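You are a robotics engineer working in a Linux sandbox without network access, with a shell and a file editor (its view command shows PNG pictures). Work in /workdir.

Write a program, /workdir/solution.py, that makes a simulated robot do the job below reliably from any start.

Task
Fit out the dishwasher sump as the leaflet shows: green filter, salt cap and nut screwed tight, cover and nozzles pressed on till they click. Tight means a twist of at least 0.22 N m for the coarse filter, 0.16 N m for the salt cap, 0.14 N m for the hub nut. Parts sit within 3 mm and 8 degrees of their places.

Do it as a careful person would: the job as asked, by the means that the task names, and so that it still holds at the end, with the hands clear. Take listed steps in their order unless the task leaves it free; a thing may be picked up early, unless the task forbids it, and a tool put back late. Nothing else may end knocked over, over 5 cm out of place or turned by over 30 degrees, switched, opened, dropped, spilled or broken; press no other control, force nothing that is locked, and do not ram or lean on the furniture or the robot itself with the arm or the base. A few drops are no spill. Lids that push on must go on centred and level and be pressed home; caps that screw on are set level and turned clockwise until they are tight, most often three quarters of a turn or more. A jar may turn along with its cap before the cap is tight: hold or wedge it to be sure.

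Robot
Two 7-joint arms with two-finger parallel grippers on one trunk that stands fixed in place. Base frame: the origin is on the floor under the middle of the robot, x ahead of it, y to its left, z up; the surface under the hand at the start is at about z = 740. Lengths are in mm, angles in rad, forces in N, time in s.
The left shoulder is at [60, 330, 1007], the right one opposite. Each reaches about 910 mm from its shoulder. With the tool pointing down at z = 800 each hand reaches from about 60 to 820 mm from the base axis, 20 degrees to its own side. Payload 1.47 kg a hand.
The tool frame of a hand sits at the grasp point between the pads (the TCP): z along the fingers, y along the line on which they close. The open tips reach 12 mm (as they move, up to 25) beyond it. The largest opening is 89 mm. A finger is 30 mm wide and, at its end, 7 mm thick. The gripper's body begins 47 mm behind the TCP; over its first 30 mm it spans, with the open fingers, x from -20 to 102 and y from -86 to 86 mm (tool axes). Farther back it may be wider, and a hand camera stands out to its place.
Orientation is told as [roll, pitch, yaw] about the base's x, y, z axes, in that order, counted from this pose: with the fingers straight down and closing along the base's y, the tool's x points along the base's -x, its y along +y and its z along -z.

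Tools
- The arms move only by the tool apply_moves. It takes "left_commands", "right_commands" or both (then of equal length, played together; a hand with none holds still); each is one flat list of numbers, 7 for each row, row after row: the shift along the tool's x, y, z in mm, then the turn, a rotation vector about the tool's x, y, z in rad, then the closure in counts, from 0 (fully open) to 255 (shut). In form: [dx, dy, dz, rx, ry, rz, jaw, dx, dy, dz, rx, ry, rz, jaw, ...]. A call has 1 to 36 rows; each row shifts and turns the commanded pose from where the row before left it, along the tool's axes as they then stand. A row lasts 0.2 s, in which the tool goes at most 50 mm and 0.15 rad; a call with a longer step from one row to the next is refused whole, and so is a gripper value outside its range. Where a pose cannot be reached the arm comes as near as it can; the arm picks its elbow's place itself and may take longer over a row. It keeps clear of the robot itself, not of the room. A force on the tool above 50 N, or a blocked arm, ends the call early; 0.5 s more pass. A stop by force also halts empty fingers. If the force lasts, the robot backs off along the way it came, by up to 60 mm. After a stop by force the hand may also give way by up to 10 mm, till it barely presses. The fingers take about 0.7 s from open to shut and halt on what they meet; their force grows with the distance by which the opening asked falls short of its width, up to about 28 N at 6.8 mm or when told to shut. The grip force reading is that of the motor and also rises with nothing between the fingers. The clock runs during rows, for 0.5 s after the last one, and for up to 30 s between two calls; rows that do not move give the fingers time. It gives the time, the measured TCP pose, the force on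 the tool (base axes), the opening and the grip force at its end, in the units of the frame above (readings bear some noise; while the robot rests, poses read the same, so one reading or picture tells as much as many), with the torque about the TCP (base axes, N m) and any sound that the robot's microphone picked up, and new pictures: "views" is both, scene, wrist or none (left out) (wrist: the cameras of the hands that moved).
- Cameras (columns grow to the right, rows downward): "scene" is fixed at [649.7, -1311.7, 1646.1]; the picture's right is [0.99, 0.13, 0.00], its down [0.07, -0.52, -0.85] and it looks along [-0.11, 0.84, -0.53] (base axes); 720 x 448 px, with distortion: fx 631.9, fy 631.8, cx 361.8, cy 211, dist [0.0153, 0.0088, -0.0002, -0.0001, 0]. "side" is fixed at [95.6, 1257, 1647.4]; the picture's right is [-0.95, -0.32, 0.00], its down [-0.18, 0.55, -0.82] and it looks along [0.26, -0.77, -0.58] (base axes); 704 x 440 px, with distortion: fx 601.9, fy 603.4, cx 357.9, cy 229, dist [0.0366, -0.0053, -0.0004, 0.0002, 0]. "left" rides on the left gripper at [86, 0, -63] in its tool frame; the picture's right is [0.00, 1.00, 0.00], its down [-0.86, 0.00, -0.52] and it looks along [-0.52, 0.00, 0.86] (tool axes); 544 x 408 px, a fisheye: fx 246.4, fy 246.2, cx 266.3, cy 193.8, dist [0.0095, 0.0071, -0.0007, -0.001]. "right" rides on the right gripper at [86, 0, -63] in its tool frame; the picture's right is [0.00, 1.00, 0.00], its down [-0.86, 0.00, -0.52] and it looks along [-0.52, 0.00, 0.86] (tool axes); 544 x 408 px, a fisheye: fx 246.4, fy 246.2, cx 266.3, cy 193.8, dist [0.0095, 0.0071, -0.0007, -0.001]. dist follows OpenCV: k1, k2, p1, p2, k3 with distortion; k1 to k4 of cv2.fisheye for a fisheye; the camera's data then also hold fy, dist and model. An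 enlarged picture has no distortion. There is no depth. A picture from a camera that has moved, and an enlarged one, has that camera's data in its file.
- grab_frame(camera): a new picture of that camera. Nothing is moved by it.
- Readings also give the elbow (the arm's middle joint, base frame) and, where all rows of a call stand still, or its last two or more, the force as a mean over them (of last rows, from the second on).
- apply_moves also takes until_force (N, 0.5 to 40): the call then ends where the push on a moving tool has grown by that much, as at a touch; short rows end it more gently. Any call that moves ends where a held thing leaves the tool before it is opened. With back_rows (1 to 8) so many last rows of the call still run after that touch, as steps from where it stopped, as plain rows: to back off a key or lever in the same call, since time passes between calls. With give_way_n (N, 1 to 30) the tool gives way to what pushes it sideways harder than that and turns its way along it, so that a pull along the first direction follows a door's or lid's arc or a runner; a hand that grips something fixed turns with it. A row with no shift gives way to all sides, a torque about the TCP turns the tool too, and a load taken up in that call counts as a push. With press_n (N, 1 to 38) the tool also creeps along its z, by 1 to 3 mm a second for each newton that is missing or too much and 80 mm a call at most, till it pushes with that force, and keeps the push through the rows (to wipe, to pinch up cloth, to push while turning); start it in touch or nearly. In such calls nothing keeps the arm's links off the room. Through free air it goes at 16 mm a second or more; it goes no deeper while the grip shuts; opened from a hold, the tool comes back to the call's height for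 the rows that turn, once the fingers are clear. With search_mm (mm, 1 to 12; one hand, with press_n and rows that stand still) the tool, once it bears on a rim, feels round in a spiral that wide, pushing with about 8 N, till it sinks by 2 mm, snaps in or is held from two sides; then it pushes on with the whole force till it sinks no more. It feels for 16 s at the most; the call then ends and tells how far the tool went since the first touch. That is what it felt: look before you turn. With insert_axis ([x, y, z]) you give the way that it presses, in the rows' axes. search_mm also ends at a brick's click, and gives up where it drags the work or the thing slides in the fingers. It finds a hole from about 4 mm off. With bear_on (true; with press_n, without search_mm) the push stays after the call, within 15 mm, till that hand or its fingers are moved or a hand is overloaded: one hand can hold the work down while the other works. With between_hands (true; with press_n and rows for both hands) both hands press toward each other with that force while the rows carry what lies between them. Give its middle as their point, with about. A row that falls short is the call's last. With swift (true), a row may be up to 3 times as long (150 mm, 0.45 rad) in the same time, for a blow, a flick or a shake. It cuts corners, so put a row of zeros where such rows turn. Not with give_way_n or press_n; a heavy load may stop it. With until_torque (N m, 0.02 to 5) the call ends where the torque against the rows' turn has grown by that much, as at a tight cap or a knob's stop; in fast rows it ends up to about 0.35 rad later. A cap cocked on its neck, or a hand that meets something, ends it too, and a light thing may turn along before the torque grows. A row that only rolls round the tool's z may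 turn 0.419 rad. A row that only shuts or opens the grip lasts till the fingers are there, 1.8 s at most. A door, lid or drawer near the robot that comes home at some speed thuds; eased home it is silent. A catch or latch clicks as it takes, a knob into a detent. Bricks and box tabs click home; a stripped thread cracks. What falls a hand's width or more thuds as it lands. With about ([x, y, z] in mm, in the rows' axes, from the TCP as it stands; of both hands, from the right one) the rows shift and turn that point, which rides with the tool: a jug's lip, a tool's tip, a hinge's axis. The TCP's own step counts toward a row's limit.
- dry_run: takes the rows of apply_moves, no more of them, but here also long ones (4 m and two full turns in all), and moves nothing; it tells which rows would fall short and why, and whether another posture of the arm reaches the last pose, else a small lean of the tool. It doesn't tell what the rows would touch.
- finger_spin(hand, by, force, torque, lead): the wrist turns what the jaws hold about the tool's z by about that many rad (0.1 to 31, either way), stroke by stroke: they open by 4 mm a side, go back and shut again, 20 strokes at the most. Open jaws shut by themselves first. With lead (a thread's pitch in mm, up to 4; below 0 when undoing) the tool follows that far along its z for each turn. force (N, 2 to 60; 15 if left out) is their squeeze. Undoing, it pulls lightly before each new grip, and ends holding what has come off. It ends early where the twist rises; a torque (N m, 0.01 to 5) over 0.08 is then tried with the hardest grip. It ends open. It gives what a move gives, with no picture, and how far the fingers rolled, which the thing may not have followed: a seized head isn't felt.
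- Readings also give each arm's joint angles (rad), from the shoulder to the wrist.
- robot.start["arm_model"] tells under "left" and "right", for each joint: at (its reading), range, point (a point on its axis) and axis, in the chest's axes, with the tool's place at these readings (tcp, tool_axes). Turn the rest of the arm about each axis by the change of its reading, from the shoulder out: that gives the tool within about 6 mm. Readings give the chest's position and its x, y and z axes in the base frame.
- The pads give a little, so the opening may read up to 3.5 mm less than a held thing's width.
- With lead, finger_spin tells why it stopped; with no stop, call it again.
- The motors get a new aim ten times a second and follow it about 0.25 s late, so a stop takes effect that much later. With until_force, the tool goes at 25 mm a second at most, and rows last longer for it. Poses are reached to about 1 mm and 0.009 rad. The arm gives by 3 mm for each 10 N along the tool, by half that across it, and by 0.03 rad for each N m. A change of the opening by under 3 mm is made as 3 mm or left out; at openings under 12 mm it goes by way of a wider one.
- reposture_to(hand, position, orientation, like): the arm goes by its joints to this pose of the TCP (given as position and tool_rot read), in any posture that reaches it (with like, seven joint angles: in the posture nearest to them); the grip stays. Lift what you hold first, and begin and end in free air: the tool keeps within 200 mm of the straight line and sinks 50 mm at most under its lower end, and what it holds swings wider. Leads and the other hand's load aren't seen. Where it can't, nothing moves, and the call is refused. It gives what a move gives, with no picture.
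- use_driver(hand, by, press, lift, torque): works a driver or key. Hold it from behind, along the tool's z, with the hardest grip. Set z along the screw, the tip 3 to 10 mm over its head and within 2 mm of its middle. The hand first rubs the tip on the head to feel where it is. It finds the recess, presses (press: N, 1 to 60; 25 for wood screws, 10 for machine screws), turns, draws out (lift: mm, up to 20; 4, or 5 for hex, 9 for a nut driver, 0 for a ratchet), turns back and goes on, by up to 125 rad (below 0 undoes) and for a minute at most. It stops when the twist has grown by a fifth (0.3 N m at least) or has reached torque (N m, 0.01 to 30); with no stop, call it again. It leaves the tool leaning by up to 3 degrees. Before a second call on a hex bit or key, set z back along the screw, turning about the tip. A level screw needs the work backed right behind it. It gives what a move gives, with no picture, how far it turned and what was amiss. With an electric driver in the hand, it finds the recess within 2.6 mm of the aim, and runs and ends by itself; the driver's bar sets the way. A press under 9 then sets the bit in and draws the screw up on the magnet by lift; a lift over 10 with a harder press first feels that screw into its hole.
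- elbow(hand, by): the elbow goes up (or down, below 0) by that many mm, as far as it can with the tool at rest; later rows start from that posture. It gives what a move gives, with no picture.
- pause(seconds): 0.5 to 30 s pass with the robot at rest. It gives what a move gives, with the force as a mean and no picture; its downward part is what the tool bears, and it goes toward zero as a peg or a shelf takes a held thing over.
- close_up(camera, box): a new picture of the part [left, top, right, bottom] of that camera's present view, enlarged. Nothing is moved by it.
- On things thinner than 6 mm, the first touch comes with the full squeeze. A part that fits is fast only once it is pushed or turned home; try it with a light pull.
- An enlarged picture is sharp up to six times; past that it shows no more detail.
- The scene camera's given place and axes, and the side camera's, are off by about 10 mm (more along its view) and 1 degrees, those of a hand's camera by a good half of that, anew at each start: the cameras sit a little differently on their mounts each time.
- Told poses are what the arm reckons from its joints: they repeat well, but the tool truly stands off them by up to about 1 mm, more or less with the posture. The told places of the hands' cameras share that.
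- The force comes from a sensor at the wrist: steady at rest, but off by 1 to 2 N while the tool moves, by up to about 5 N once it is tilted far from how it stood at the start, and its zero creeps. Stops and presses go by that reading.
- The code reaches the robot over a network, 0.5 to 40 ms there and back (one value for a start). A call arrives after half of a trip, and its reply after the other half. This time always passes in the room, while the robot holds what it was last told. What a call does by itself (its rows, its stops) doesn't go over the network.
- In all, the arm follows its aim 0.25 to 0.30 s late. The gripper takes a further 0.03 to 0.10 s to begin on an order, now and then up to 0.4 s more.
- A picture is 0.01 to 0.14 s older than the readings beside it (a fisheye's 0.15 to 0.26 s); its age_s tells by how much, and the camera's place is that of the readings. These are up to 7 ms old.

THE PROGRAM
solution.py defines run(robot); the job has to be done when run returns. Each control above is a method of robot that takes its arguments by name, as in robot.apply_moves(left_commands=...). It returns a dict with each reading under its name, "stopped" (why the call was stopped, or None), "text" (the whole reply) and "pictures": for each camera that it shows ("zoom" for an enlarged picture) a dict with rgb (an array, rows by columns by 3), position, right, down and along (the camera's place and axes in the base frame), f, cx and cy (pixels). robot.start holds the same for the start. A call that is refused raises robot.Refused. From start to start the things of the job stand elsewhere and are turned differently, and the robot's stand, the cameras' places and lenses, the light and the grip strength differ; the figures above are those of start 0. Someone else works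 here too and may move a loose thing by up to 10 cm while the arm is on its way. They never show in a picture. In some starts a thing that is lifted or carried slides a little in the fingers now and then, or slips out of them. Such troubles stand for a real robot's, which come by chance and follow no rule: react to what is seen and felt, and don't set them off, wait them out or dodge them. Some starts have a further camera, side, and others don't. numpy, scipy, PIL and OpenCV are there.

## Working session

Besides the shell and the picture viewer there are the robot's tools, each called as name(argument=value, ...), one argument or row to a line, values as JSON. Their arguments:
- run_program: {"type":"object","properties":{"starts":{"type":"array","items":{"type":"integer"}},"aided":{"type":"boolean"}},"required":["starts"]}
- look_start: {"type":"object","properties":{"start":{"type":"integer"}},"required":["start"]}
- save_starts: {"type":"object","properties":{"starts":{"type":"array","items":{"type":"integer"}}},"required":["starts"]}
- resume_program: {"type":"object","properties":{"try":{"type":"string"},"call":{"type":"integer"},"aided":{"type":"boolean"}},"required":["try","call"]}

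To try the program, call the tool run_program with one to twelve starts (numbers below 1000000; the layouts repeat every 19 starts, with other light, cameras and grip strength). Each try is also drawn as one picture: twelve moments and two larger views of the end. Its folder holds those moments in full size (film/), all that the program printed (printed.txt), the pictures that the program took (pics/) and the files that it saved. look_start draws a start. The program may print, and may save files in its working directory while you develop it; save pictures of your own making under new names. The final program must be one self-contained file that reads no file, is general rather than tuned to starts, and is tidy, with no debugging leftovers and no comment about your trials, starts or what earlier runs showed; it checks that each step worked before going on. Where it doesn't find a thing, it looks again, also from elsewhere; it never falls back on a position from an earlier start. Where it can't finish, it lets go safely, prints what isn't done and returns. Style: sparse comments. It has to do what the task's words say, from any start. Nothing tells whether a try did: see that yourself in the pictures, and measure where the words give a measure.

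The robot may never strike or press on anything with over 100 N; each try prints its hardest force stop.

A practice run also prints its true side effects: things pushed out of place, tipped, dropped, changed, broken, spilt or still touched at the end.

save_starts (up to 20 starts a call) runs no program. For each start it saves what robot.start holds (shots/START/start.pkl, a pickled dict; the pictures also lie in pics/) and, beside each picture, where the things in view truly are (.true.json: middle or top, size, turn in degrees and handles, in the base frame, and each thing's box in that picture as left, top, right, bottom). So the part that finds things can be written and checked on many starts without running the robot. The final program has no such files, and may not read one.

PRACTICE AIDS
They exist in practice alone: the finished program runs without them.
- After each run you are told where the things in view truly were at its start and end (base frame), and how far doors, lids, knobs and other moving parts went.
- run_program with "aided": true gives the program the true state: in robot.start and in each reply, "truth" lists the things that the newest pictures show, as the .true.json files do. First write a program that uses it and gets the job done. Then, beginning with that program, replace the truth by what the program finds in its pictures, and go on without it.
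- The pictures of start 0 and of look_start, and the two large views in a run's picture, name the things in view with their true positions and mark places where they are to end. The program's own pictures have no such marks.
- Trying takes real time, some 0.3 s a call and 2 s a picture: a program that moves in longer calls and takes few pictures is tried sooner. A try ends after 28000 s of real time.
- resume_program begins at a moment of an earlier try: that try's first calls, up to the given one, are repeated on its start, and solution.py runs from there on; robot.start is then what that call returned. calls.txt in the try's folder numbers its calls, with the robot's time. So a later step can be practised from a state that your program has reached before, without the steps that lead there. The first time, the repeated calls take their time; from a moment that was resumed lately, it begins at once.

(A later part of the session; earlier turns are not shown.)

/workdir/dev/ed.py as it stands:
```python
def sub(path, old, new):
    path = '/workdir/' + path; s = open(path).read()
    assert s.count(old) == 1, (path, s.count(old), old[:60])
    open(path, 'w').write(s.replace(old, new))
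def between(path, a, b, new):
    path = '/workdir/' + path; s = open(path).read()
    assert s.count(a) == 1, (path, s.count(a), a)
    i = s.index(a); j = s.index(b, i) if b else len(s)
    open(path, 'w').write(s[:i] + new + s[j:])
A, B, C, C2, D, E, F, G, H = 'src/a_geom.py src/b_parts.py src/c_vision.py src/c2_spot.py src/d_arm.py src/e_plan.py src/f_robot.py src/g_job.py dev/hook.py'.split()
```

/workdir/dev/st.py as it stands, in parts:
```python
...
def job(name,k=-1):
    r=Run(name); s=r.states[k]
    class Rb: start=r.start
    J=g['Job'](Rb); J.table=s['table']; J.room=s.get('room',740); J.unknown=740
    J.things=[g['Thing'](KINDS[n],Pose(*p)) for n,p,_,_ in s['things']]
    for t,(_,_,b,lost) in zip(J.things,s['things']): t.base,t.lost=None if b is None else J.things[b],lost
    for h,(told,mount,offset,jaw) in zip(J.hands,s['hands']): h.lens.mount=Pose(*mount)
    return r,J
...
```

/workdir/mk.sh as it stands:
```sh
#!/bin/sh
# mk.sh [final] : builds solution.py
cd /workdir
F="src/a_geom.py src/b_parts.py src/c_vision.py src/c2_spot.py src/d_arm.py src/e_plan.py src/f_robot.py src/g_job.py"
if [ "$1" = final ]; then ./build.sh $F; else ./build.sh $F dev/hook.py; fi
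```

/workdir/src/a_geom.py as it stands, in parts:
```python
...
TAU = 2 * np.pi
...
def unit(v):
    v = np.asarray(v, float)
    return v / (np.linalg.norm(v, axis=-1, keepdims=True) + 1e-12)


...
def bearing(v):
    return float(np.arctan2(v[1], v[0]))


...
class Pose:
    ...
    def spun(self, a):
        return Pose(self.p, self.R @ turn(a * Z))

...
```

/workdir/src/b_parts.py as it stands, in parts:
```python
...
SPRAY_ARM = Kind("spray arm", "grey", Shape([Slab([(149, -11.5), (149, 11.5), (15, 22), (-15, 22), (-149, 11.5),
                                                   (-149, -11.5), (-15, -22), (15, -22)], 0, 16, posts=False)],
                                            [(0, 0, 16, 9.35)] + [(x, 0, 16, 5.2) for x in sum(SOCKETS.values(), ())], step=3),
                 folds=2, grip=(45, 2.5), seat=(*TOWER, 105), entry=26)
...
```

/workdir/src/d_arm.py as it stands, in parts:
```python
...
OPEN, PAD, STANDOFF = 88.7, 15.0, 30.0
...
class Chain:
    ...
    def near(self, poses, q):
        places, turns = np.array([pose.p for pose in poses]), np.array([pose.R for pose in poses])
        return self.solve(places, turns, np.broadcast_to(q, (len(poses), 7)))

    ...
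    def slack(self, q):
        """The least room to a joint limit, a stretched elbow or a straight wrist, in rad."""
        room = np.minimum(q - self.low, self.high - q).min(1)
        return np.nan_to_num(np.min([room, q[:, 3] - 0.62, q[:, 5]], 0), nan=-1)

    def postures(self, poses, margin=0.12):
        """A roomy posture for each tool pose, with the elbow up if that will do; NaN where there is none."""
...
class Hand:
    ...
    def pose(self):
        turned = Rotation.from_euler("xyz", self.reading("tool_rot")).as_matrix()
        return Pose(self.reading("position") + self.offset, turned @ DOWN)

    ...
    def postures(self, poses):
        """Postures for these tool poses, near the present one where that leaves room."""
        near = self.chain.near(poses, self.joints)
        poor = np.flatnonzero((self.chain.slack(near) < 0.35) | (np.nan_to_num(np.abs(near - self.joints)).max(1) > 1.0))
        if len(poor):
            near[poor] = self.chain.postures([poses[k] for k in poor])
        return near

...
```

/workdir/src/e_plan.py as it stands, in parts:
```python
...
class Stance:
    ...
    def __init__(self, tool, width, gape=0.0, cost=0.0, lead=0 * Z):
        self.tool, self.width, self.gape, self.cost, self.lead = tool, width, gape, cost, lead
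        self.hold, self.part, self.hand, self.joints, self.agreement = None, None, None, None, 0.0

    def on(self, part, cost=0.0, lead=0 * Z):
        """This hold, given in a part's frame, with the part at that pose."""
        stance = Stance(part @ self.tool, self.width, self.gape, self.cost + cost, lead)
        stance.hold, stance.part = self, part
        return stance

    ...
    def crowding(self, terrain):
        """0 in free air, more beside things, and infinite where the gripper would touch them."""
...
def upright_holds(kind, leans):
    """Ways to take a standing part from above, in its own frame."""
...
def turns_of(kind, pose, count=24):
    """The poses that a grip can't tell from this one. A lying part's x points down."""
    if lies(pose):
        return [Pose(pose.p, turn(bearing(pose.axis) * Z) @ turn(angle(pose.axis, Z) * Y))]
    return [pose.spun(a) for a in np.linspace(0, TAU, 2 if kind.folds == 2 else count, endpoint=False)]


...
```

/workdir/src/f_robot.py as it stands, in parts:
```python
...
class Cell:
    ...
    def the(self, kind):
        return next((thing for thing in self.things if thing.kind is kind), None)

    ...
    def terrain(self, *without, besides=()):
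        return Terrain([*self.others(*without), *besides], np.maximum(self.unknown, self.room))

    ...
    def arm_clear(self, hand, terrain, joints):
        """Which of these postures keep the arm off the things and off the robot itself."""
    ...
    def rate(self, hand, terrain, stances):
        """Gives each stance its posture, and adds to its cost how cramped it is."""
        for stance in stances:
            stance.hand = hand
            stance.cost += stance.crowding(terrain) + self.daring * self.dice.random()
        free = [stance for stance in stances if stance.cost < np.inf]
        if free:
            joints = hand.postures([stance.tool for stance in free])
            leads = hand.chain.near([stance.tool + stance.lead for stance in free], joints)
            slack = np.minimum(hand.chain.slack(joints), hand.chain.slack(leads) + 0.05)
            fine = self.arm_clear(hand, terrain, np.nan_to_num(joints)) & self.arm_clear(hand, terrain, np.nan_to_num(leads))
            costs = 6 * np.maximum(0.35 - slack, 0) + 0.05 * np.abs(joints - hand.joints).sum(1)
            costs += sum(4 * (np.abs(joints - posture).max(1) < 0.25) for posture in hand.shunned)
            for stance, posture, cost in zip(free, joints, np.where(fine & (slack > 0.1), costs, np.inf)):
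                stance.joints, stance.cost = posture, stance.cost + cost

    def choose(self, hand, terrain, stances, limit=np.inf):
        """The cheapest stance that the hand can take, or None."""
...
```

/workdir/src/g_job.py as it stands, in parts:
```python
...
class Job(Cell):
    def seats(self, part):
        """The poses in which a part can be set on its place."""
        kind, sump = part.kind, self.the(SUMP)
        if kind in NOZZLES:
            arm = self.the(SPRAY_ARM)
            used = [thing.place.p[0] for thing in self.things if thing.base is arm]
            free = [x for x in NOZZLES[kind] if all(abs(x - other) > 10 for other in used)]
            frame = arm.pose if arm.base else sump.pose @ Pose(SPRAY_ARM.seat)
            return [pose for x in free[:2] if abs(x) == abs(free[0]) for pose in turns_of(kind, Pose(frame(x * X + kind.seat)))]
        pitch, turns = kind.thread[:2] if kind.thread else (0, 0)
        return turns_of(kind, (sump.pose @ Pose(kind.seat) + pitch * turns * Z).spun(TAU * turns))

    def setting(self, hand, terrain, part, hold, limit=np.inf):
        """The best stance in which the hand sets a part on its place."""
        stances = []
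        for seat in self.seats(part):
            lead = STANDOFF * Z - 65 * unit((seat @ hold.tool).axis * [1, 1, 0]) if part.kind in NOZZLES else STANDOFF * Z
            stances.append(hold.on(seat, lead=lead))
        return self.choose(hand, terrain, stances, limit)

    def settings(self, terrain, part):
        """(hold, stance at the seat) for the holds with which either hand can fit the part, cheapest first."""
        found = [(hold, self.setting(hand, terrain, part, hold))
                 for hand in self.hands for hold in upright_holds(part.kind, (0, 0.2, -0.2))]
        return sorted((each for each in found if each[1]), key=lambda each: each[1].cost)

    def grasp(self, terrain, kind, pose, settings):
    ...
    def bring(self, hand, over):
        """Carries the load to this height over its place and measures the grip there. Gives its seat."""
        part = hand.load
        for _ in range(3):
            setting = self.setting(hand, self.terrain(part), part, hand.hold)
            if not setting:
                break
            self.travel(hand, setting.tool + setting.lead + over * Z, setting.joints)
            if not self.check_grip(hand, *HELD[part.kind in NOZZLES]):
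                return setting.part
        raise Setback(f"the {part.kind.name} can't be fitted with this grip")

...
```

```bash
cd /workdir && grep -nE "=====|SETBACK|check_grip|< detour|> pick" runs/046_start51/log.txt | sed -n '/teal\|orange/,$p' | cut -c1-210 | tail -75
```

```text
350: 330  508.3 ===== salt cap cpu 181
362: 339  522.3 > pick salt cap <left cost 1.2 [481.59 389.76 775.97] tilt 0.1>-25 yaw 135.4 w 57+14 q [-0.08  0.21 -0.05  2.41  0.02  0.52 -0.94]>
369: 348  537.4     fit#63 check_grip salt cap v [65] score 0.89 [482.51 389.82 784.56] tilt 0.9>162 yaw -89.0 moved [0.11 0.12 0.26] [-0.48 -0.91  0.65]
373: 352  542.5     fit#64 check_grip salt cap v [66] score 0.90 [665.48  56.29 837.27] tilt 0.2>-89 yaw -90.3 moved [ 0.08 -0.09  0.02] [-0.15 -0.05  0.  ]
443: 417  650.0 ===== sieve plate cpu 186
451: 423  661.7 > pick sieve plate <left cost 0.3 [714.78 470.53 781.82] tilt 7.0>87 yaw 118.5 w 4+14 q [-0.27  0.94  0.04  1.16  0.1   1.08 -1.37]>
458: 432  674.4     fit#76 check_grip sieve plate v [76] score 0.54 [754.16 490.11 783.74] tilt 6.7>90 yaw 28.0 moved [-0.28  0.51 -0.72] [ 0.14 -0.43 -0.28]
464: 438  682.7     fit#77 check_grip sieve plate v [77] score 0.64 [549.68 -41.56 831.01] tilt 0.5>3 yaw 14.8 moved [0.17 0.12 0.04] [-0.14  0.46  0.3 ]
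486: 458  701.8 ===== fine filter cpu 188
496: 465  713.2 > pick fine filter <left cost 0.1 [603.89 540.38 816.46] tilt 9.0>86 yaw -89.9 w 55+14 q [-0.39  0.6  -0.03  1.64  0.18  0.98  1.05]>
503: 474  726.2     fit#84 check_grip fine filter v [84] score 0.63 [602.4  530.46 778.22] tilt 10.3>83 yaw 87.7 moved [ 0.17 -0.91  0.03] [-1.52  0.19 -2.51]
509: 480  736.0     fit#85 check_grip fine filter v [85] score 0.68 [549.66 -42.44 824.55] tilt 0.4>-15 yaw 14.4 moved [-0.12  0.04  0.03] [ 0.04  0.28 -0.  ]
548: 517  775.6 ===== coarse filter cpu 190
559: 525  788.1 > pick coarse filter <left cost 0.1 [613.29 371.96 817.6 ] tilt 0.4>-42 yaw 88.2 w 8+14 q [-0.07  0.47 -0.    1.86 -0.01  0.81 -1.67]>
566: 534  802.2     fit#92 check_grip coarse filter v [92] score 0.78 [613.62 372.44 781.35] tilt 0.1>81 yaw 89.2 moved [ 0.21 -0.05  0.02] [-0.55 -0.57  0.63]
571: 539  809.2     fit#93 check_grip coarse filter v [93] score 0.77 [550.19 -41.58 835.33] tilt 0.2>89 yaw 111.7 moved [-0.08  0.24 -0.22] [-0.35  0.15 -0.29]
634: 597  890.9 ===== bearing ring cpu 194
646: 606  905.4 > pick bearing ring <right cost 0.1 [ 609.61 -305.19  780.54] tilt 0.0>-143 yaw -116.4 w 32+14 q [ 0.03  0.52  0.01  1.91 -0.01  0.71 -1.06]>
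653: 615  917.8     fit#106 check_grip bearing ring v [103] score 0.62 [ 609.71 -305.69  789.88] tilt 0.4>143 yaw 3.5 moved [ 0.29 -0.42 -0.05] [-0.43 -0.52  0.  ]
657: 619  922.9     fit#107 check_grip bearing ring v [104] score 0.67 [584.99  41.15 893.17] tilt 0.2>13 yaw 29.6 moved [-0.03 -0.02 -0.01] [-0.04  0.05  0.  ]
689: 649  951.6 ===== spray arm cpu 195
703: 658  964.4 < detour <right cost 1.3 [ 459.62 -142.58  766.44] tilt 0.0>59 yaw 59.6 w 18+12 q [ 0.44  0.28 -0.    2.35  0.    0.51  2.54]> <right cost 0.4 [ 457.85 -121.24  767.46] tilt 0.0>30 yaw 30.0 w 18
704: 658  964.4 > pick teal nozzle <right cost 1.3 [ 459.62 -142.58  766.44] tilt 0.0>59 yaw 59.6 w 18+12 q [ 0.44  0.28 -0.    2.35  0.    0.51  2.54]>
734: 678 1009.7 > pick spray arm <right cost 0.2 [ 546.24 -460.97  771.32] tilt 7.0>-89 yaw 166.0 w 45+14 q [-0.31  0.44  0.01  2.07  0.18  0.68 -0.2 ]>
742: 688 1026.6     fit#117 check_grip spray arm v [114] score 0.67 [ 544.9  -460.5   779.47] tilt 6.4>-83 yaw 166.1 moved [-0.74  0.26 -0.39] [-0.48  0.2   0.02]
747: 693 1033.4     fit#118 check_grip spray arm v [115] score 0.73 [584.93  41.4  893.2 ] tilt 0.1>-22 yaw -166.0 moved [0.3  0.04 0.21] [-0.01 -0.1  -0.13]
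777: 721 1061.7 ===== hub nut cpu 206
786: 727 1069.6 > pick hub nut <right cost 0.1 [ 696.32 -225.34  776.67] tilt 0.3>-45 yaw 162.4 w 30+14 q [ 0.16  0.82  0.01  1.4  -0.    0.93  0.47]>
793: 736 1082.2     fit#125 check_grip hub nut v [122] score 0.73 [ 696.28 -225.68  782.76] tilt 0.5>-17 yaw -2.6 moved [-0.18 -0.41  0.14] [-0.34 -0.16  0.  ]
797: 740 1087.2     fit#126 check_grip hub nut v [123] score 0.74 [585.58  39.92 892.72] tilt 0.3>21 yaw 29.3 moved [0.06 0.05 0.06] [-0.07  0.08  0.  ]
877: 815 1276.3 ===== teal nozzle cpu 210
889: 824 1287.6 > pick teal nozzle <right cost 1.3 [ 501.95 -155.63  767.48] tilt 4.2>-90 yaw 89.8 w 18+12 q [ 0.39  0.35 -0.03  2.25  0.16  0.53  1.8 ]>
896: 833 1300.2     fit#139 check_grip teal nozzle v [133] score 0.78 [ 501.73 -128.42  784.49] tilt 90.1>-90 yaw 6.7 moved [-0.4  -0.02  0.12] [-0.07  0.6  -0.23]
902: 839 1308.1     fit#140 check_grip teal nozzle v [134] score 0.79 [485.22  75.15 882.25] tilt 0.3>53 yaw -45.1 moved [-0.13  0.02  0.17] [-0.25  0.09  0.  ]
950: 881 1350.0 ===== teal nozzle cpu 212
962: 890 1364.7 > pick teal nozzle <left cost 1.5 [ 445.78 -128.34  767.19] tilt 4.0>-150 yaw 30.1 w 18+12 q [ 0.89  0.68 -0.    1.68 -0.1   0.77 -1.66]>
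973: 903 1389.6     fit#150 check_grip teal nozzle v [141] score 0.81 [ 468.9  -114.58  784.82] tilt 90.1>-150 yaw -59.1 moved [ 0.01 -0.1   0.61] [ 0.27 -0.04  0.17]
979: 909 1397.8     fit#151 check_grip teal nozzle v [142] score 0.79 [632.9  120.16 881.37] tilt 0.1>50 yaw -74.8 moved [0.01 0.   0.14] [-0.16 -0.1  -0.  ]
1026: 951 1440.8 ===== teal nozzle cpu 214
1038: 960 1456.9 > pick teal nozzle <right cost 1.3 [ 653.05 -362.16  775.5 ] tilt 4.1>-2 yaw 177.6 w 18+12 q [-0.05  0.7  -0.    1.6  -0.    0.91 -0.01]>
1045: 969 1470.4     fit#160 check_grip teal nozzle v [149] score 0.81 [ 625.98 -360.93  792.91] tilt 90.0>-2 yaw 86.2 moved [0.04 0.28 0.62] [-0.55 -0.    0.04]
1049: 973 1477.8     fit#161 check_grip teal nozzle v [150] score 0.80 [492.18 -47.71 881.75] tilt 0.2>39 yaw 90.2 moved [-0.   -0.05  0.07] [ 0.08 -0.02  0.  ]
1096:1016 1520.6 ===== teal nozzle cpu 216
1105:1022 1528.7 > pick teal nozzle <right cost 3.6 [ 523.86 -377.73  775.27] tilt 4.1>-83 yaw 97.3 w 18+12 q [-0.12  0.32  0.    2.24  0.12  0.6   1.22]>
1112:1031 1542.2     fit#169 check_grip teal nozzle v [157] score 0.81 [ 520.08 -350.31  791.54] tilt 90.0>-83 yaw 11.9 moved [-0.09 -0.   -0.12] [-0.04  0.03  0.06]
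1114:1031 1542.2   ! SETBACK in plug the teal nozzle can't be fitted with this grip
1138:1050 1575.5 > pick teal nozzle <right cost 4.1 [ 531.2  -512.67  767.47] tilt 4.2>-60 yaw 119.8 w 18+12 q [-0.41  0.46  0.02  2.04  0.06  0.7   0.62]>
1145:1059 1587.4     fit#175 check_grip teal nozzle v [163] score 0.83 [ 517.58 -488.72  784.34] tilt 90.1>-60 yaw -150.7 moved [-0.18 -0.11  0.31] [ 0.19 -0.5  -0.06]
1147:1059 1587.4   ! SETBACK in plug the teal nozzle can't be fitted with this grip
1171:1078 1621.9 > pick teal nozzle <right cost 4.6 [ 547.17 -514.75  767.36] tilt 4.0>-60 yaw 119.9 w 18+6 q [-0.36  0.5  -0.02  1.98  0.08  0.72  0.61]>
1178:1087 1633.5     fit#181 check_grip teal nozzle v [169] score 0.82 [ 533.25 -490.8   784.23] tilt 90.0>-60 yaw -149.6 moved [0.07 0.04 0.25] [-0.21  0.25 -0.03]
1180:1087 1633.5   ! SETBACK in plug the teal nozzle can't be fitted with this grip
1204:1106 1668.8 > pick teal nozzle <right cost 4.6 [ 547.53 -514.44  767.33] tilt 4.1>-61 yaw 119.5 w 18+12 q [-0.38  0.5   0.    1.98  0.07  0.72  0.63]>
1211:1115 1682.3     fit#187 check_grip teal nozzle v [175] score 0.82 [ 533.86 -491.14  785.38] tilt 90.1>-60 yaw -151.5 moved [-0.28 -0.2   0.59] [-0.17  0.13  0.15]
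1213:1115 1682.3   ! SETBACK in plug the teal nozzle can't be fitted with this grip
1238:1135 1717.7 > pick teal nozzle <right cost 4.6 [ 555.12 -505.71  767.27] tilt 4.1>-30 yaw 149.9 w 18+12 q [-0.35  0.52  0.    1.94  0.02  0.75  0.17]>
1245:1144 1729.3     fit#193 check_grip teal nozzle v [181] score 0.81 [ 531.83 -492.29  785.66] tilt 90.0>-30 yaw 60.0 moved [-0.29 -0.67  1.36] [ 0.75 -0.54  0.02]
1247:1144 1729.3   ! SETBACK in plug the teal nozzle can't be fitted with this grip
1271:1163 1764.2 > pick teal nozzle <right cost 5.0 [ 568.62 -513.94  767.21] tilt 4.2>-61 yaw 119.4 w 18+12 q [-0.36  0.55  0.    1.89  0.07  0.76  0.65]>
1278:1172 1776.6     fit#199 check_grip teal nozzle v [187] score 0.81 [ 554.69 -490.28  784.4 ] tilt 90.0>-61 yaw -150.4 moved [-0.24 -0.16  0.5 ] [ 0.77 -1.61 -0.51]
1280:1172 1776.6   ! SETBACK in plug the teal nozzle can't be fitted with this grip
1304:1191 1811.5 > pick teal nozzle <right cost 4.8 [ 633.15 -491.38  767.36] tilt 4.1>29 yaw -150.7 w 18+6 q [-0.25  0.7  -0.01  1.62 -0.06  0.87 -0.73]>
1311:1200 1823.7     fit#205 check_grip teal nozzle v [193] score 0.80 [ 609.37 -504.73  784.96] tilt 90.0>30 yaw -60.4 moved [-0.15  0.29  0.31] [-0.21 -0.08 -0.16]
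1313:1200 1823.7   ! SETBACK in plug the teal nozzle can't be fitted with this grip
1337:1219 1861.0 > pick teal nozzle <right cost 6.0 [ 612.   -514.4   767.33] tilt 4.1>-120 yaw 59.7 w 18+6 q [-0.31  0.63 -0.03  1.77  0.13  0.73  1.66]>
1344:1228 1872.9     fit#211 check_grip teal nozzle v [199] score 0.78 [ 625.1  -490.96  784.65] tilt 90.0>-121 yaw -29.0 moved [-0.61  0.34  0.4 ] [-0.55 -0.94 -0.25]
1348:1232 1881.0     fit#212 check_grip teal nozzle v [200] score 0.79 [691.92   3.69 882.52] tilt 0.3>-42 yaw 105.3 moved [ 0.06 -0.   -0.04] [ 0.22 -0.08  0.  ]
1396:1277 1929.2 ===== orange nozzle cpu 239
1410:1288 1955.8 > pick orange nozzle <left cost 0.4 [445.25 108.46 767.14] tilt 4.1>150 yaw -29.9 w 18+12 q [-0.53  0.5   1.    2.35 -0.81  0.58 -2.56]>
1417:1297 1968.8     fit#219 check_grip orange nozzle v [207] score 0.80 [469.13  95.02 785.28] tilt 90.0>150 yaw 60.8 moved [0.12 0.31 0.65] [-0.06 -0.13  0.08]
1421:1301 1974.8     fit#220 check_grip orange nozzle v [208] score 0.78 [711.08 143.56 879.34] tilt 0.3>-28 yaw -89.9 moved [-0.03 -0.01  0.06] [-0.09  0.13 -0.  ]
1474:1350 2023.8 ===== orange nozzle cpu 242
1486:1359 2037.2 > pick orange nozzle <right cost 2.7 [ 609.1  -265.67  775.38] tilt 4.0>-158 yaw 21.6 w 18+6 q [ 0.58  0.57 -0.5   1.95  0.46  0.66  2.56]>
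1494:1369 2053.7     fit#228 check_grip orange nozzle v [215] score 0.82 [ 633.85 -255.39  793.97] tilt 89.8>-159 yaw -69.7 moved [-0.28  0.42  1.74] [-0.18 -0.03  0.03]
1500:1375 2061.9     fit#229 check_grip orange nozzle v [216] score 0.83 [389.7    2.16 880.38] tilt 0.2>-43 yaw 15.0 moved [ 0.02 -0.    0.12] [-0.   -0.06 -0.  ]
```

```bash
cd /workdir && cat > /tmp/d1.py <<'E'
from st import *
r,J=job('046_start51',13)
print([ (t.kind.name, t.base is not None) for t in J.things if 'nozzle' in t.kind.name])
part=[t for t in J.things if t.kind.name=='teal nozzle' and not t.base][0]
for h in J.hands: h.aim=h.home
ter=J.terrain(part)
print(J.the(SPRAY_ARM).pose.p, np.degrees(J.the(SPRAY_ARM).pose.yaw))
for hand in J.hands:
  for hold in upright_holds(part.kind,(0,)):
    st=[]
    for seat in J.seats(part):
        lead = STANDOFF * Z - 65 * unit((seat @ hold.tool).axis * [1, 1, 0])
        st.append(hold.on(seat,lead=lead))
    joints=hand.postures([s.tool for s in st]); leads=hand.chain.near([s.tool+s.lead for s in st],joints)
    print(hand.side,hold.gape)
    for s,q,l in zip(st,joints,leads):
        c=s.crowding(ter)
        if c<np.inf and not np.isnan(q).any(): print('  ',s.part.p,'dir %.0f'%np.degrees(bearing(s.tool.axis)),c,'slack %.2f %.2f'%(hand.chain.slack(q[None])[0],hand.chain.slack(l[None])[0]),J.arm_clear(hand,ter,np.nan_to_num(q[None])),J.arm_clear(hand,ter,np.nan_to_num(l[None])),np.round(q,2).tolist())
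E
./py /tmp/d1.py; sed -n 1096,1140p runs/046_start51/log.txt | cut -c1-200
```

```text
[('teal nozzle', True), ('orange nozzle', False), ('teal nozzle', True), ('teal nozzle', False), ('teal nozzle', True), ('orange nozzle', False)]
[584.1  41.9 844.8] -164.92021213167192
left 12
   [675.8  66.8 850.3] dir -105 1.0 slack 0.30 0.09 [ True] [ True] [-0.01, 1.22, 0.0, 0.92, 1.36, 1.76, -2.17]
   [675.8  66.8 850.3] dir -90 1.0 slack 0.69 0.73 [ True] [ True] [0.0, 0.94, 0.0, 1.43, 1.52, 1.52, -2.36]
   [675.8  66.8 850.3] dir -75 1.0 slack 0.54 0.57 [ True] [ True] [0.04, 0.75, 0.0, 1.74, 1.78, 1.33, -2.51]
   [675.8  66.8 850.3] dir -60 2.0 slack 0.38 0.40 [ True] [ True] [0.12, 0.63, 0.0, 1.96, 2.11, 1.19, -2.67]
left 6
   [675.8  66.8 850.3] dir -105 1.0 slack 0.30 0.09 [ True] [ True] [-0.01, 1.22, 0.0, 0.92, 1.36, 1.76, -2.17]
   [675.8  66.8 850.3] dir -90 1.0 slack 0.69 0.73 [ True] [ True] [0.0, 0.94, 0.0, 1.43, 1.52, 1.52, -2.36]
   [675.8  66.8 850.3] dir -75 0.0 slack 0.54 0.57 [ True] [ True] [0.04, 0.75, 0.0, 1.74, 1.78, 1.33, -2.51]
   [675.8  66.8 850.3] dir -60 2.0 slack 0.38 0.40 [ True] [ True] [0.12, 0.63, 0.0, 1.96, 2.11, 1.19, -2.67]
right 12
   [675.8  66.8 850.3] dir 105 2.0 slack 0.16 0.11 [ True] [ True] [0.2, 1.3, 0.0, 0.78, 1.48, 1.59, -2.09]
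right 6
   [675.8  66.8 850.3] dir 105 1.0 slack 0.16 0.11 [ True] [ True] [0.2, 1.3, 0.0, 0.78, 1.48, 1.59, -2.09]
1016 1520.6 ===== teal nozzle cpu 216
1016 1520.6 > study right teal nozzle
1017 1523.0       . r repos 0  [ 503.9 -357.2  819.7] F [-1.4  0.6 -0.1] Tz -0.01 w 88.9 
1020 1527.4       . r repos 0  [ 522.4 -347.   820. ] F [-1.6  0.8  0. ] Tz 0.0 w 88.9 
1022 1528.7     fit#166 study teal nozzle v [154, 155] score 1.19 [ 520.38 -350.61  757.18] tilt 90.1>-83 yaw 20.6 moved [ 3.75 -0.19  2.47] [-0.06 -0.91  0.7 ]
1022 1528.7     fit#167 settle teal nozzle v [154, 155] score 0.82 [ 520.38 -350.61  757.17] tilt 90.1>-83 yaw 12.9 moved [-0.   -0.    0.16] [ 0.06  0.01 -0.03]
1022 1528.7 < study True cpu 0.6
1022 1528.7 > settings  teal nozzle
1022 1528.7 < settings  cpu 0.2
1022 1528.7 > pick teal nozzle <right cost 3.6 [ 523.86 -377.73  775.27] tilt 4.1>-83 yaw 97.3 w 18+12 q [-0.12  0.32  0.    2.24  0.12  0.6   1.22]>
1023 1530.7       . r apply 1  [ 522.5 -346.9  819.5] F [-1.5  0.7 -0.2] Tz 0.0 w 30.4 
1024 1534.2       . r repos 0  [ 524.4 -377.7  815.3] F [-1.8  0.9 -0.2] Tz -0.02 w 30.4 
1025 1536.7       . r apply 9 {'until_force': 6} [ 524.4 -378.   775.1] F [-1.6  0.9 -0.3] Tz -0.02 w 30.4 
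1027 1538.0     fit#168 pick teal nozzle v [156] score 0.79 [ 520.   -350.64  757.41] tilt 90.0>-83 yaw 4.3 moved [-0.37 -0.02  0.26] [-0.1  -0.02  0.05]
1028 1539.4       . r apply 1  [ 524.3 -378.1  775.3] F [-1.9  0.8 -0.1] Tz -0.03 w 17.9 
1029 1540.9       . r apply 4  [ 524.1 -377.8  809.6] F [-1.9  1.  -0.6] Tz -0.01 w 17.9 
1031 1542.2     fit#169 check_grip teal nozzle v [157] score 0.81 [ 520.08 -350.31  791.54] tilt 90.0>-83 yaw 11.9 moved [-0.09 -0.   -0.12] [-0.04  0.03  0.06]
1031 1542.2 > plug right
1031 1542.2   ! SETBACK in plug the teal nozzle can't be fitted with this grip
1031 1542.2 > withdraw 
1032 1544.1       . r apply 4  [ 524.4 -378.1  850.3] F [-1.8  0.5  0.2] Tz -0.02 w 17.9 
1032 1544.1 > unload right
1032 1544.1 > put_down right <right cost 0.1 [ 528.83 -514.44  768.31] tilt 4.3>-50 yaw 119.9 w 18+12 q [-0.37  0.46 -0.01  2.04  0.06  0.71  0.61]>
1033 1545.9       . r repos 0  [ 528.8 -514.8  797.8] F [-2.2  1.3  0.2] Tz -0.01 w 17.9 
1034 1549.1       . r apply 11 {'until_force': 4} [ 529.1 -514.2  767.1] F [-1.5  0.7  0.6] Tz -0.02 w 17.9 stopped in row 11 (right hand): the force on the tool changed by as much as was asked; the c
1035 1550.2       . r apply 1  [ 529.  -514.2  767.1] F [-1.7  0.7  0.2] Tz -0.01 w 30.4 
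1036 1551.5       . r apply 3  [ 528.9 -514.5  797.3] F [-1.8  0.7 -0.5] Tz 0.0 w 30.4 
1036 1551.5 > regain 
1037 1552.9       . r apply 1  [ 529.2 -514.6  797.3] F [-1.6  0.9 -0.3] Tz 0.0 w 88.9 
1038 1555.4       . r repos 0  [ 513.2 -234.2  911. ] F [-1.3  1.  -0.7] Tz 0.01 w 88.9 
1039 1557.8       . r repos 0  [ 497.9   45.  1025.7] F [-1.4  1.   0.3] Tz 0.0 w 88.9 
1042 1564.7       . r repos 0  [ 604.1 -113.  1025.7] F [-1.3  0.7 -0.2] Tz 0.0 w 88.9 
1044 1566.1     fit#170 regain sump v [158, 159] score 0.31 [596.44  -4.59 739.67] tilt 0.1>-95 yaw 14.2 moved [ 0.26 -0.47 -0.1 ] [ 0.05 -0.   -0.12]
1044 1566.1     fit#171 sight_arm spray arm v [158, 159] score 0.44 [585.39  42.01 845.02] tilt 0.9>-80 yaw -165.0 moved [ 0.75 -0.06  0.34] [0.85 0.14 0.09]
1044 1566.1 > study right teal nozzle
1045 1569.4       . r repos 0  [ 511.2 -513.7  814.3] F [-1.6  0.8  0.1] Tz 0.01 w 88.9 
1048 1574.2       . r repos 0  [ 535.  -500.2  814.4] F [-1.4  0.9 -0.1] Tz 0.01 w 88.9 
1050 1575.5     fit#172 study teal nozzle v [160, 161] score 0.96 [ 517.11 -489.3   748.55] tilt 87.0>-58 yaw -130.3 moved [3.22 1.39 0.05] [-7.22  6.56  1.83]
1050 1575.5     fit#173 settle teal nozzle v [160, 161] score 0.77 [ 517.58 -488.92  749.42] tilt 90.2>-60 yaw -151.2 moved [0.1  0.13 0.39] [ 0.15  0.09 -2.31]
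1050 1575.5 < study True cpu 0.7
1050 1575.5 > settings  teal nozzle
1050 1575.5 < settings  cpu 0.2
1050 1575.5 > pick teal nozzle <right cost 4.1 [ 531.2  -512.67  767.47] tilt 4.2>-60 yaw 119.8 w 18+12 q [-0.41  0.46  0.02  2.04  0.06  0.7   0.62]>
1051 1577.7       . r apply 1  [ 535.  -500.4  814.4] F [-1.3  1.  -0.1] Tz 0.01 w 30.4 
1052 1579.3       . r repos 0  [ 531.3 -512.1  806.6] F [-1.6  0.9 -0.3] Tz -0.01 w 30.4 
```

```bash
cd /workdir && cat > /tmp/e8.py <<'E'
from ed import *
sub(E,'''        self.hold, self.part, self.hand, self.joints, self.agreement = None, None, None, None, 0.0
''','''        self.hold, self.part, self.hand, self.joints, self.slack, self.agreement = None, None, None, None, 0.0, 0.0
''')
sub(F,'''            for stance, posture, cost in zip(free, joints, np.where(fine & (slack > 0.1), costs, np.inf)):
                stance.joints, stance.cost = posture, stance.cost + cost
''','''            for stance, posture, room, cost in zip(free, joints, slack, np.where(fine & (slack > 0.1), costs, np.inf)):
                stance.joints, stance.slack, stance.cost = posture, room, stance.cost + cost
''')
sub(G,'''    def seats(self, part):
''','''    def seats(self, part, count):
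''')
sub(G,'''            return [pose for x in free[:2] if abs(x) == abs(free[0]) for pose in turns_of(kind, Pose(frame(x * X + kind.seat)))]
''','''            sockets = [frame(x * X + kind.seat) for x in free[:2] if abs(x) == abs(free[0])]
            return [pose for socket in sockets for pose in turns_of(kind, Pose(socket), count)]
''')
sub(G,'''.spun(TAU * turns))

''','''.spun(TAU * turns), count)

''')
sub(G,'''    def setting(self, hand, terrain, part, hold, limit=np.inf):
        """The best stance in which the hand sets a part on its place."""
        stances = []
        for seat in self.seats(part):
''','''    def setting(self, hand, terrain, part, hold, count=24):
        """The best stance in which the hand sets a part on its place, of so many turns of the part."""
        stances = []
        for seat in self.seats(part, count):
''')
sub(G,'''        return self.choose(hand, terrain, stances, limit)

    def settings''','''        return self.choose(hand, terrain, stances)

    def settings''')
sub(G,'''        return sorted((each for each in found if each[1]), key=lambda each: each[1].cost)
''','''        found = sorted((each for each in found if each[1]), key=lambda each: each[1].cost)
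        return [each for each in found if each[1].slack > 0.2] or found
''')
sub(G,'''            setting = self.setting(hand, self.terrain(part), part, hand.hold)
''','''            setting = self.setting(hand, self.terrain(part), part, hand.hold, 72)
''')
E
./py /tmp/e8.py; grep -n "self.setting(\|self.seats(" src/*.py /tmp/plan.py | cut -c1-170; ./mk.sh; cat src/b_parts.py; grep -nE "SETBACK" -B14 runs/046_start52/log.txt | cut -c1-190 | head -50
```

```text
src/g_job.py:29:        for seat in self.seats(part, count):
src/g_job.py:36:        found = [(hold, self.setting(hand, terrain, part, hold))
src/g_job.py:254:            setting = self.setting(hand, self.terrain(part), part, hand.hold, 72)
1990 solution.py


# ---------------------------------------------------------------- the things, in mm from each one's underside

TABLE, FURNITURE, BOARD, DECK = 740.0, 1060.0, 8.0, 60.0
WELL, DRAIN, PUMP, NECK, TOWER = (-55, -25), (92, -55), (36, -55), (82, 42), (0, 48)
SOCKETS = {"teal": (-55, 55, -95, 95), "orange": (-135, 135)}


class Kind:
    """What a thing looks like, and for a part how it is held and where it goes.

    folds: its symmetry about z (0 if round). tilts: the leans at which it comes to rest, the usual one first.
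    grip: (width, height of the fingertips). waist: (width, height) where it can be pinched when it lies.
    seat: (x, y, z) on what bears it. entry: the height over its seat at which the two meet.
    thread: (pitch, turns, the twist that it needs, the twist that it is given).
    """

    def __init__(self, name, colour, shape, folds=0, tilts=(0,), grip=None, waist=None, seat=None, entry=0,
                 thread=None, clicks=False):
        self.name, self.colour, self.shape, self.folds, self.tilts = name, colour, shape, folds, np.radians(tilts)
        self.grip, self.waist, self.seat, self.entry, self.thread, self.clicks = grip, waist, seat, entry, thread, clicks
        self.height = shape.corners[-1, 2]


def rounded(a, b, r):
    return [(sx * (a - r) + r * np.cos(t), sy * (b - r) + r * np.sin(t))
            for k, (sx, sy) in enumerate([(1, 1), (-1, 1), (-1, -1), (1, -1)])
            for t in np.linspace(k, k + 1, 5) * np.pi / 2]


def peg(r, height, bevel, at=(0, 0, 0), rise=None):
    return Turned([(0, 0), (r, 0), (r, height - (rise or bevel)), (r - bevel, height), (0, height)], at)


def tube(inner, outer, height, at):
    return Turned([(inner, 0), (outer, 0), (outer, height), (inner, height)], at)


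SUMP = Kind("sump", "grey", folds=1, shape=Shape(
    [Slab(rounded(124.6, 89.8, 20), DECK - 10, DECK, posts=False),
     tube(17.5, 20, 8, (*PUMP, DECK)), peg(2.5, 13, 0.7, (*PUMP, DECK)), tube(20.7, 24.2, 15, (*NECK, DECK)),
     Turned([(0, 0), (20, 0), (16, 40), (9, 40), (9, 69.5), (7.5, 71), (0, 71)], (*TOWER, DECK)),
     peg(3, 8, 1.2, (-107, -62, DECK)), peg(3, 8, 1.2, (-3, 12, DECK))],
    [(*WELL, DECK, 28.1), (*DRAIN, DECK, 10.3)], step=3, bulk=[block((36, -100), (22, 34), 0, 45)]))
LEAFLET = Kind("leaflet", "print", folds=1, shape=Shape(
    [block((50, 0), (100, 412), 0, 1)], step=6,
    bulk=[block((d + 6, 0), (12, 420), 0, min(272, 1.62 * d + 22)) for d in range(0, 200, 12)]))
RAIL_BOARD = Kind("board with rails", "wood", folds=1, shape=Shape(
    [block((0, 0), (320, 260), 0, BOARD)] + [block((100, y), (80, 8), BOARD, 15) for y in (70, -10)], step=5))
COLLAR_BOARD = Kind("board with collars", "wood", folds=1, shape=Shape(
    [block((0, 0), (320, 260), 0, BOARD)] + [tube(6, 10, 9, (x, y, BOARD)) for x in (-75, -125) for y in (5, 50, 95)],
    step=5, bulk=[peg(14, 7, 0.5, (10, 5, BOARD))]))

VALVE = Kind("check valve", "red", Shape([Turned([(0, 0), (8.6, 0), (10, 1.4), (10, 10), (13, 10), (13, 12), (6.5, 15),
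                                                  (6.5, 26.5), (5, 28), (0, 28)])], step=1.5),
             tilts=(0, 114, 71, 180), grip=(13, 16), waist=(26, 11), seat=(*DRAIN, 50), entry=10)
IMPELLER = Kind("impeller", "grey", Shape([Turned([(2.8, 0), (16, 0), (16, 2), (6, 2), (6, 19.4), (5.4, 20), (2.8, 20)])]
                                          + [block((10.25, 0), (10.5, 2), 2, 12, k * TAU / 6) for k in range(6)], step=1.5),
                folds=6, tilts=(0, 90, 140), grip=(12, 13), waist=(32, 6), seat=(*PUMP, DECK), entry=13)
COVER = Kind("pump cover", "grey", Shape([peg(23.4, 25, 1, rise=2.6)]),
             tilts=(0, 90), grip=(47, 11), waist=(47, 12), seat=(*PUMP, 60.5), entry=20, clicks=True)
SALT_CAP = Kind("salt cap", "blue", Shape([peg(28.5, 18, 1.5)]),
                tilts=(0, 90), grip=(57, 6), waist=(57, 9), seat=(*NECK, DECK), entry=15, thread=(4, 1.5, 0.16, 0.32))
PLATE = Kind("sieve plate", "grey", Shape([block((0, 0), (120, 92), 0, 1.8), block((44, 0), (3.4, 35.5), 1.8, 18),
                                           block((-44, 0), (3.4, 35.5), 1.8, 18)],
                                          [(0, 0, 1.8, 28.2), (52, 37, 1.8, 3.8), (-52, -37, 1.8, 3.8)], step=3),
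             folds=2, grip=(4, 5), seat=(*WELL, DECK), entry=8)
FINE_FILTER = Kind("fine filter", "grey", Shape([Turned([(24.4, 0), (25.8, 0), (27, 1.5), (27, 49.2), (31, 49.2), (31, 51.3),
                                                         (27.5, 51.3), (27.5, 60), (24.4, 60)])], step=2.5),
                   tilts=(0, 85), grip=(55, 52), waist=(54, 29), seat=(*WELL, 13), entry=49)
COARSE_FILTER = Kind("coarse filter", "green", Shape([Turned([(0, 0), (21.6, 0), (23.6, 3.8), (23.6, 40.4), (27.5, 40.4),
                                                              (27.5, 43.7), (20, 43.7), (20, 3), (0, 3)]),
                                                      block((0, 0), (48.4, 8), 43.7, 60)], step=2.5),
                     folds=2, tilts=(0, 85), grip=(8, 46), waist=(47, 22), seat=(*WELL, 34), entry=39,
                     thread=(4, 0.77, 0.22, 0.42))
RING = Kind("bearing ring", "yellow", Shape([Turned([(9.4, 0), (15.5, 0), (16, 0.5), (16, 4.5), (15.5, 5), (9.4, 5)])],
                                            step=1.5), grip=(32, 0.5), seat=(*TOWER, 100), entry=31)
SPRAY_ARM = Kind("spray arm", "grey", Shape([Slab([(149, -11.5), (149, 11.5), (15, 22), (-15, 22), (-149, 11.5),
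                                                   (-149, -11.5), (-15, -22), (15, -22)], 0, 16, posts=False)],
                                            [(0, 0, 16, 9.35)] + [(x, 0, 16, 5.2) for x in sum(SOCKETS.values(), ())], step=3),
                 folds=2, grip=(45, 2.5), seat=(*TOWER, 105), entry=26)
NUT = Kind("hub nut", "grey", Shape([Turned([(0, 0), (13.4, 0), (15, 1.6), (15, 13), (13.9, 16), (0, 16)])], step=1.5),
           tilts=(0, 90), grip=(30, 4.5), waist=(30, 8), seat=(*TOWER, 121), entry=10, thread=(2, 4.5, 0.14, 0.24))
TEAL, ORANGE = (Kind(f"{colour} nozzle", colour, Shape([Turned([(0, 0), (3.8, 0), (5, 1.2), (5, 9), (9, 9), (9, 18), (6, 22),
                                                                (0, 22)])], step=1.2),
                     tilts=(90, 64, 0, 180), waist=(18, 13.5), seat=(0, 0, 7), entry=9, clicks=True) for colour in SOCKETS)

SOCKET = Shape([], [(0, 0, 9, 5.2)])

FIXTURES = [SUMP, LEAFLET, COLLAR_BOARD, RAIL_BOARD]
NOZZLES = {TEAL: SOCKETS["teal"], ORANGE: SOCKETS["orange"]}
STEPS = [VALVE, IMPELLER, COVER, SALT_CAP, PLATE, FINE_FILTER, COARSE_FILTER, RING, SPRAY_ARM, NUT] + 4 * [TEAL] + 2 * [ORANGE]
392- 381  565.7       . l apply 2  [613.1 432.  881.8] F [0.3 0.1 0.5] Tz 0.0 w 89.0 
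393- 384  570.2       . l repos 0  [686.2 432.  882.3] F [0.3 0.1 0. ] Tz 0.0 w 89.0 
394- 386  571.6     fit#69 study sieve plate v [70, 71] score 0.98 [647.95 467.77 751.8 ] tilt 8.3>14 yaw 48.3 moved [-0.53  0.02  1.52] [-0.66 -0.73  0.07]
395- 386  571.6 < study True cpu 0.8
396- 386  571.6 > settings  sieve plate
397- 386  571.6 < settings  cpu 1.2
398- 386  571.6 > pick sieve plate <left cost 0.2 [681.08 501.44 775.54] tilt 8.3>14 yaw 137.8 w 4+14 q [-0.29  0.95  0.04  1.14 -0.04  1.19 -0.98]>
399- 387  574.8       . l apply 1  [686.3 432.2 882. ] F [0.3 0.3 0.1] Tz 0.0 w 17.6 
400- 388  576.3       . l repos 0  [684.1 502.7 815. ] F [0.3 0.  0.5] Tz 0.0 w 17.6 
401- 389  578.8       . l apply 9 {'until_force': 6} [681.2 501.8 775.1] F [ 0.5 -0.1  0.8] Tz 0.0 w 17.6 
402- 391  580.1     fit#70 pick sieve plate v [72] score 0.63 [647.18 467.94 751.23] tilt 8.3>13 yaw 48.2 moved [-0.75  0.14 -0.57] [ 0.15  0.09 -0.14]
403- 392  581.4       . l apply 1  [680.7 502.3 775.4] F [0.4 0.1 0.6] Tz 0.0 w 17.6 
404- 393  582.7       . l apply 1  [680.3 501.3 775.2] F [0.2 0.2 0.6] Tz 0.02 w 3.8 
405- 394  584.4       . l apply 4  [682.9 502.3 810.7] F [0.3 0.  0.3] Tz 0.0 w 0.0 stopped in row 4 (left hand): the held thing left the tool; the commanded pose is now the measured one
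406: 394  584.4   ! SETBACK in pick the sieve plate slipped from the fingers
--
975- 917 1385.6       . r apply 2  [464.3 106.  909. ] F [-0.1 -0.4  0.2] Tz 0.1 w 17.6 
976- 919 1386.8     fit#159 check_grip teal nozzle v [152] score 0.20 [483.08  98.94 883.38] tilt 4.9>167 yaw -30.0 moved [ 0.08 -0.04  1.45] [-1.33 -4.77 -0.02]
977- 919 1386.8     fit#160 check_grip teal nozzle v [152] score 0.41 [483.6   98.69 894.04] tilt 28.0>161 yaw -32.2 moved [-3.36  1.19 10.86] [ -9.23 -26.49  -0.82]
978- 919 1386.8     fit#161 check_grip teal nozzle v [152] score 0.29 [479.56  99.95 879.51] tilt 3.7>45 yaw -29.8 moved [-2.02  1.25  0.6 ] [-2.8   2.62  0.12]
979- 919 1386.8     fit#162 check_grip teal nozzle v [152] score 0.30 [482.3   99.05 873.99] tilt 4.3>34 yaw -29.8 moved [ 0.91  0.31 -1.93] [-2.62  3.62  0.18]
980- 919 1386.8     fit#163 check_grip teal nozzle v [152] score 0.22 [483.89  98.28 876.11] tilt 12.9>168 yaw -30.2 moved [-0.59 -0.43  3.95] [ -2.8  -12.59   0.12]
981- 919 1386.8     fit#164 check_grip teal nozzle v [152] score 0.29 [468.71 103.   898.96] tilt 2.6>-7 yaw -30.0 moved [-9.98  2.89 16.67] [-3.11 -8.42 -0.06]
982- 919 1386.8     fit#165 check_grip teal nozzle v [152] score 0.24 [478.85 100.08 880.08] tilt 2.7>5 yaw -29.9 moved [0.19 0.08 0.78] [-3.63 -8.27  0.11]
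983- 919 1386.8     fit#166 check_grip teal nozzle v [152] score 0.22 [482.97  98.33 872.83] tilt 1.1>152 yaw -30.0 moved [ 3.62 -1.62 -3.46] [ -3.91 -11.92  -0.08]
984- 919 1386.8     fit#167 check_grip teal nozzle v [152] score 0.16 [475.17 101.18 883.24] tilt 3.8>-77 yaw -29.7 moved [-3.84  0.43 10.93] [  0.27 -10.11  -0.18]
985- 919 1386.8     fit#168 check_grip teal nozzle v [152] score 0.49 [483.52  98.77 895.8 ] tilt 30.6>161 yaw -32.4 moved [-6.78  2.24 12.17] [ -6.7  -18.02  -0.81]
986- 919 1386.8     fit#169 check_grip teal nozzle v [152] score 0.36 [484.91  98.34 891.51] tilt 27.4>162 yaw -31.9 moved [-4.91  1.54 11.18] [ -5.26 -15.07  -0.53]
987- 919 1386.8     fit#170 check_grip teal nozzle v [152] score 0.29 [499.56  94.64 873.4 ] tilt 42.9>162 yaw -35.4 moved [ 7.43 -1.44 -5.64] [ -9.56 -29.96  -1.01]
988- 919 1386.8     fit#171 check_grip teal nozzle v [152] score 0.20 [484.48  98.34 875.36] tilt 12.9>168 yaw -30.3 moved [-2.93  0.49  2.99] [ 0.34 -1.64  0.17]
989: 919 1386.8   ! SETBACK in plug the teal nozzle can't be fitted with this grip
```

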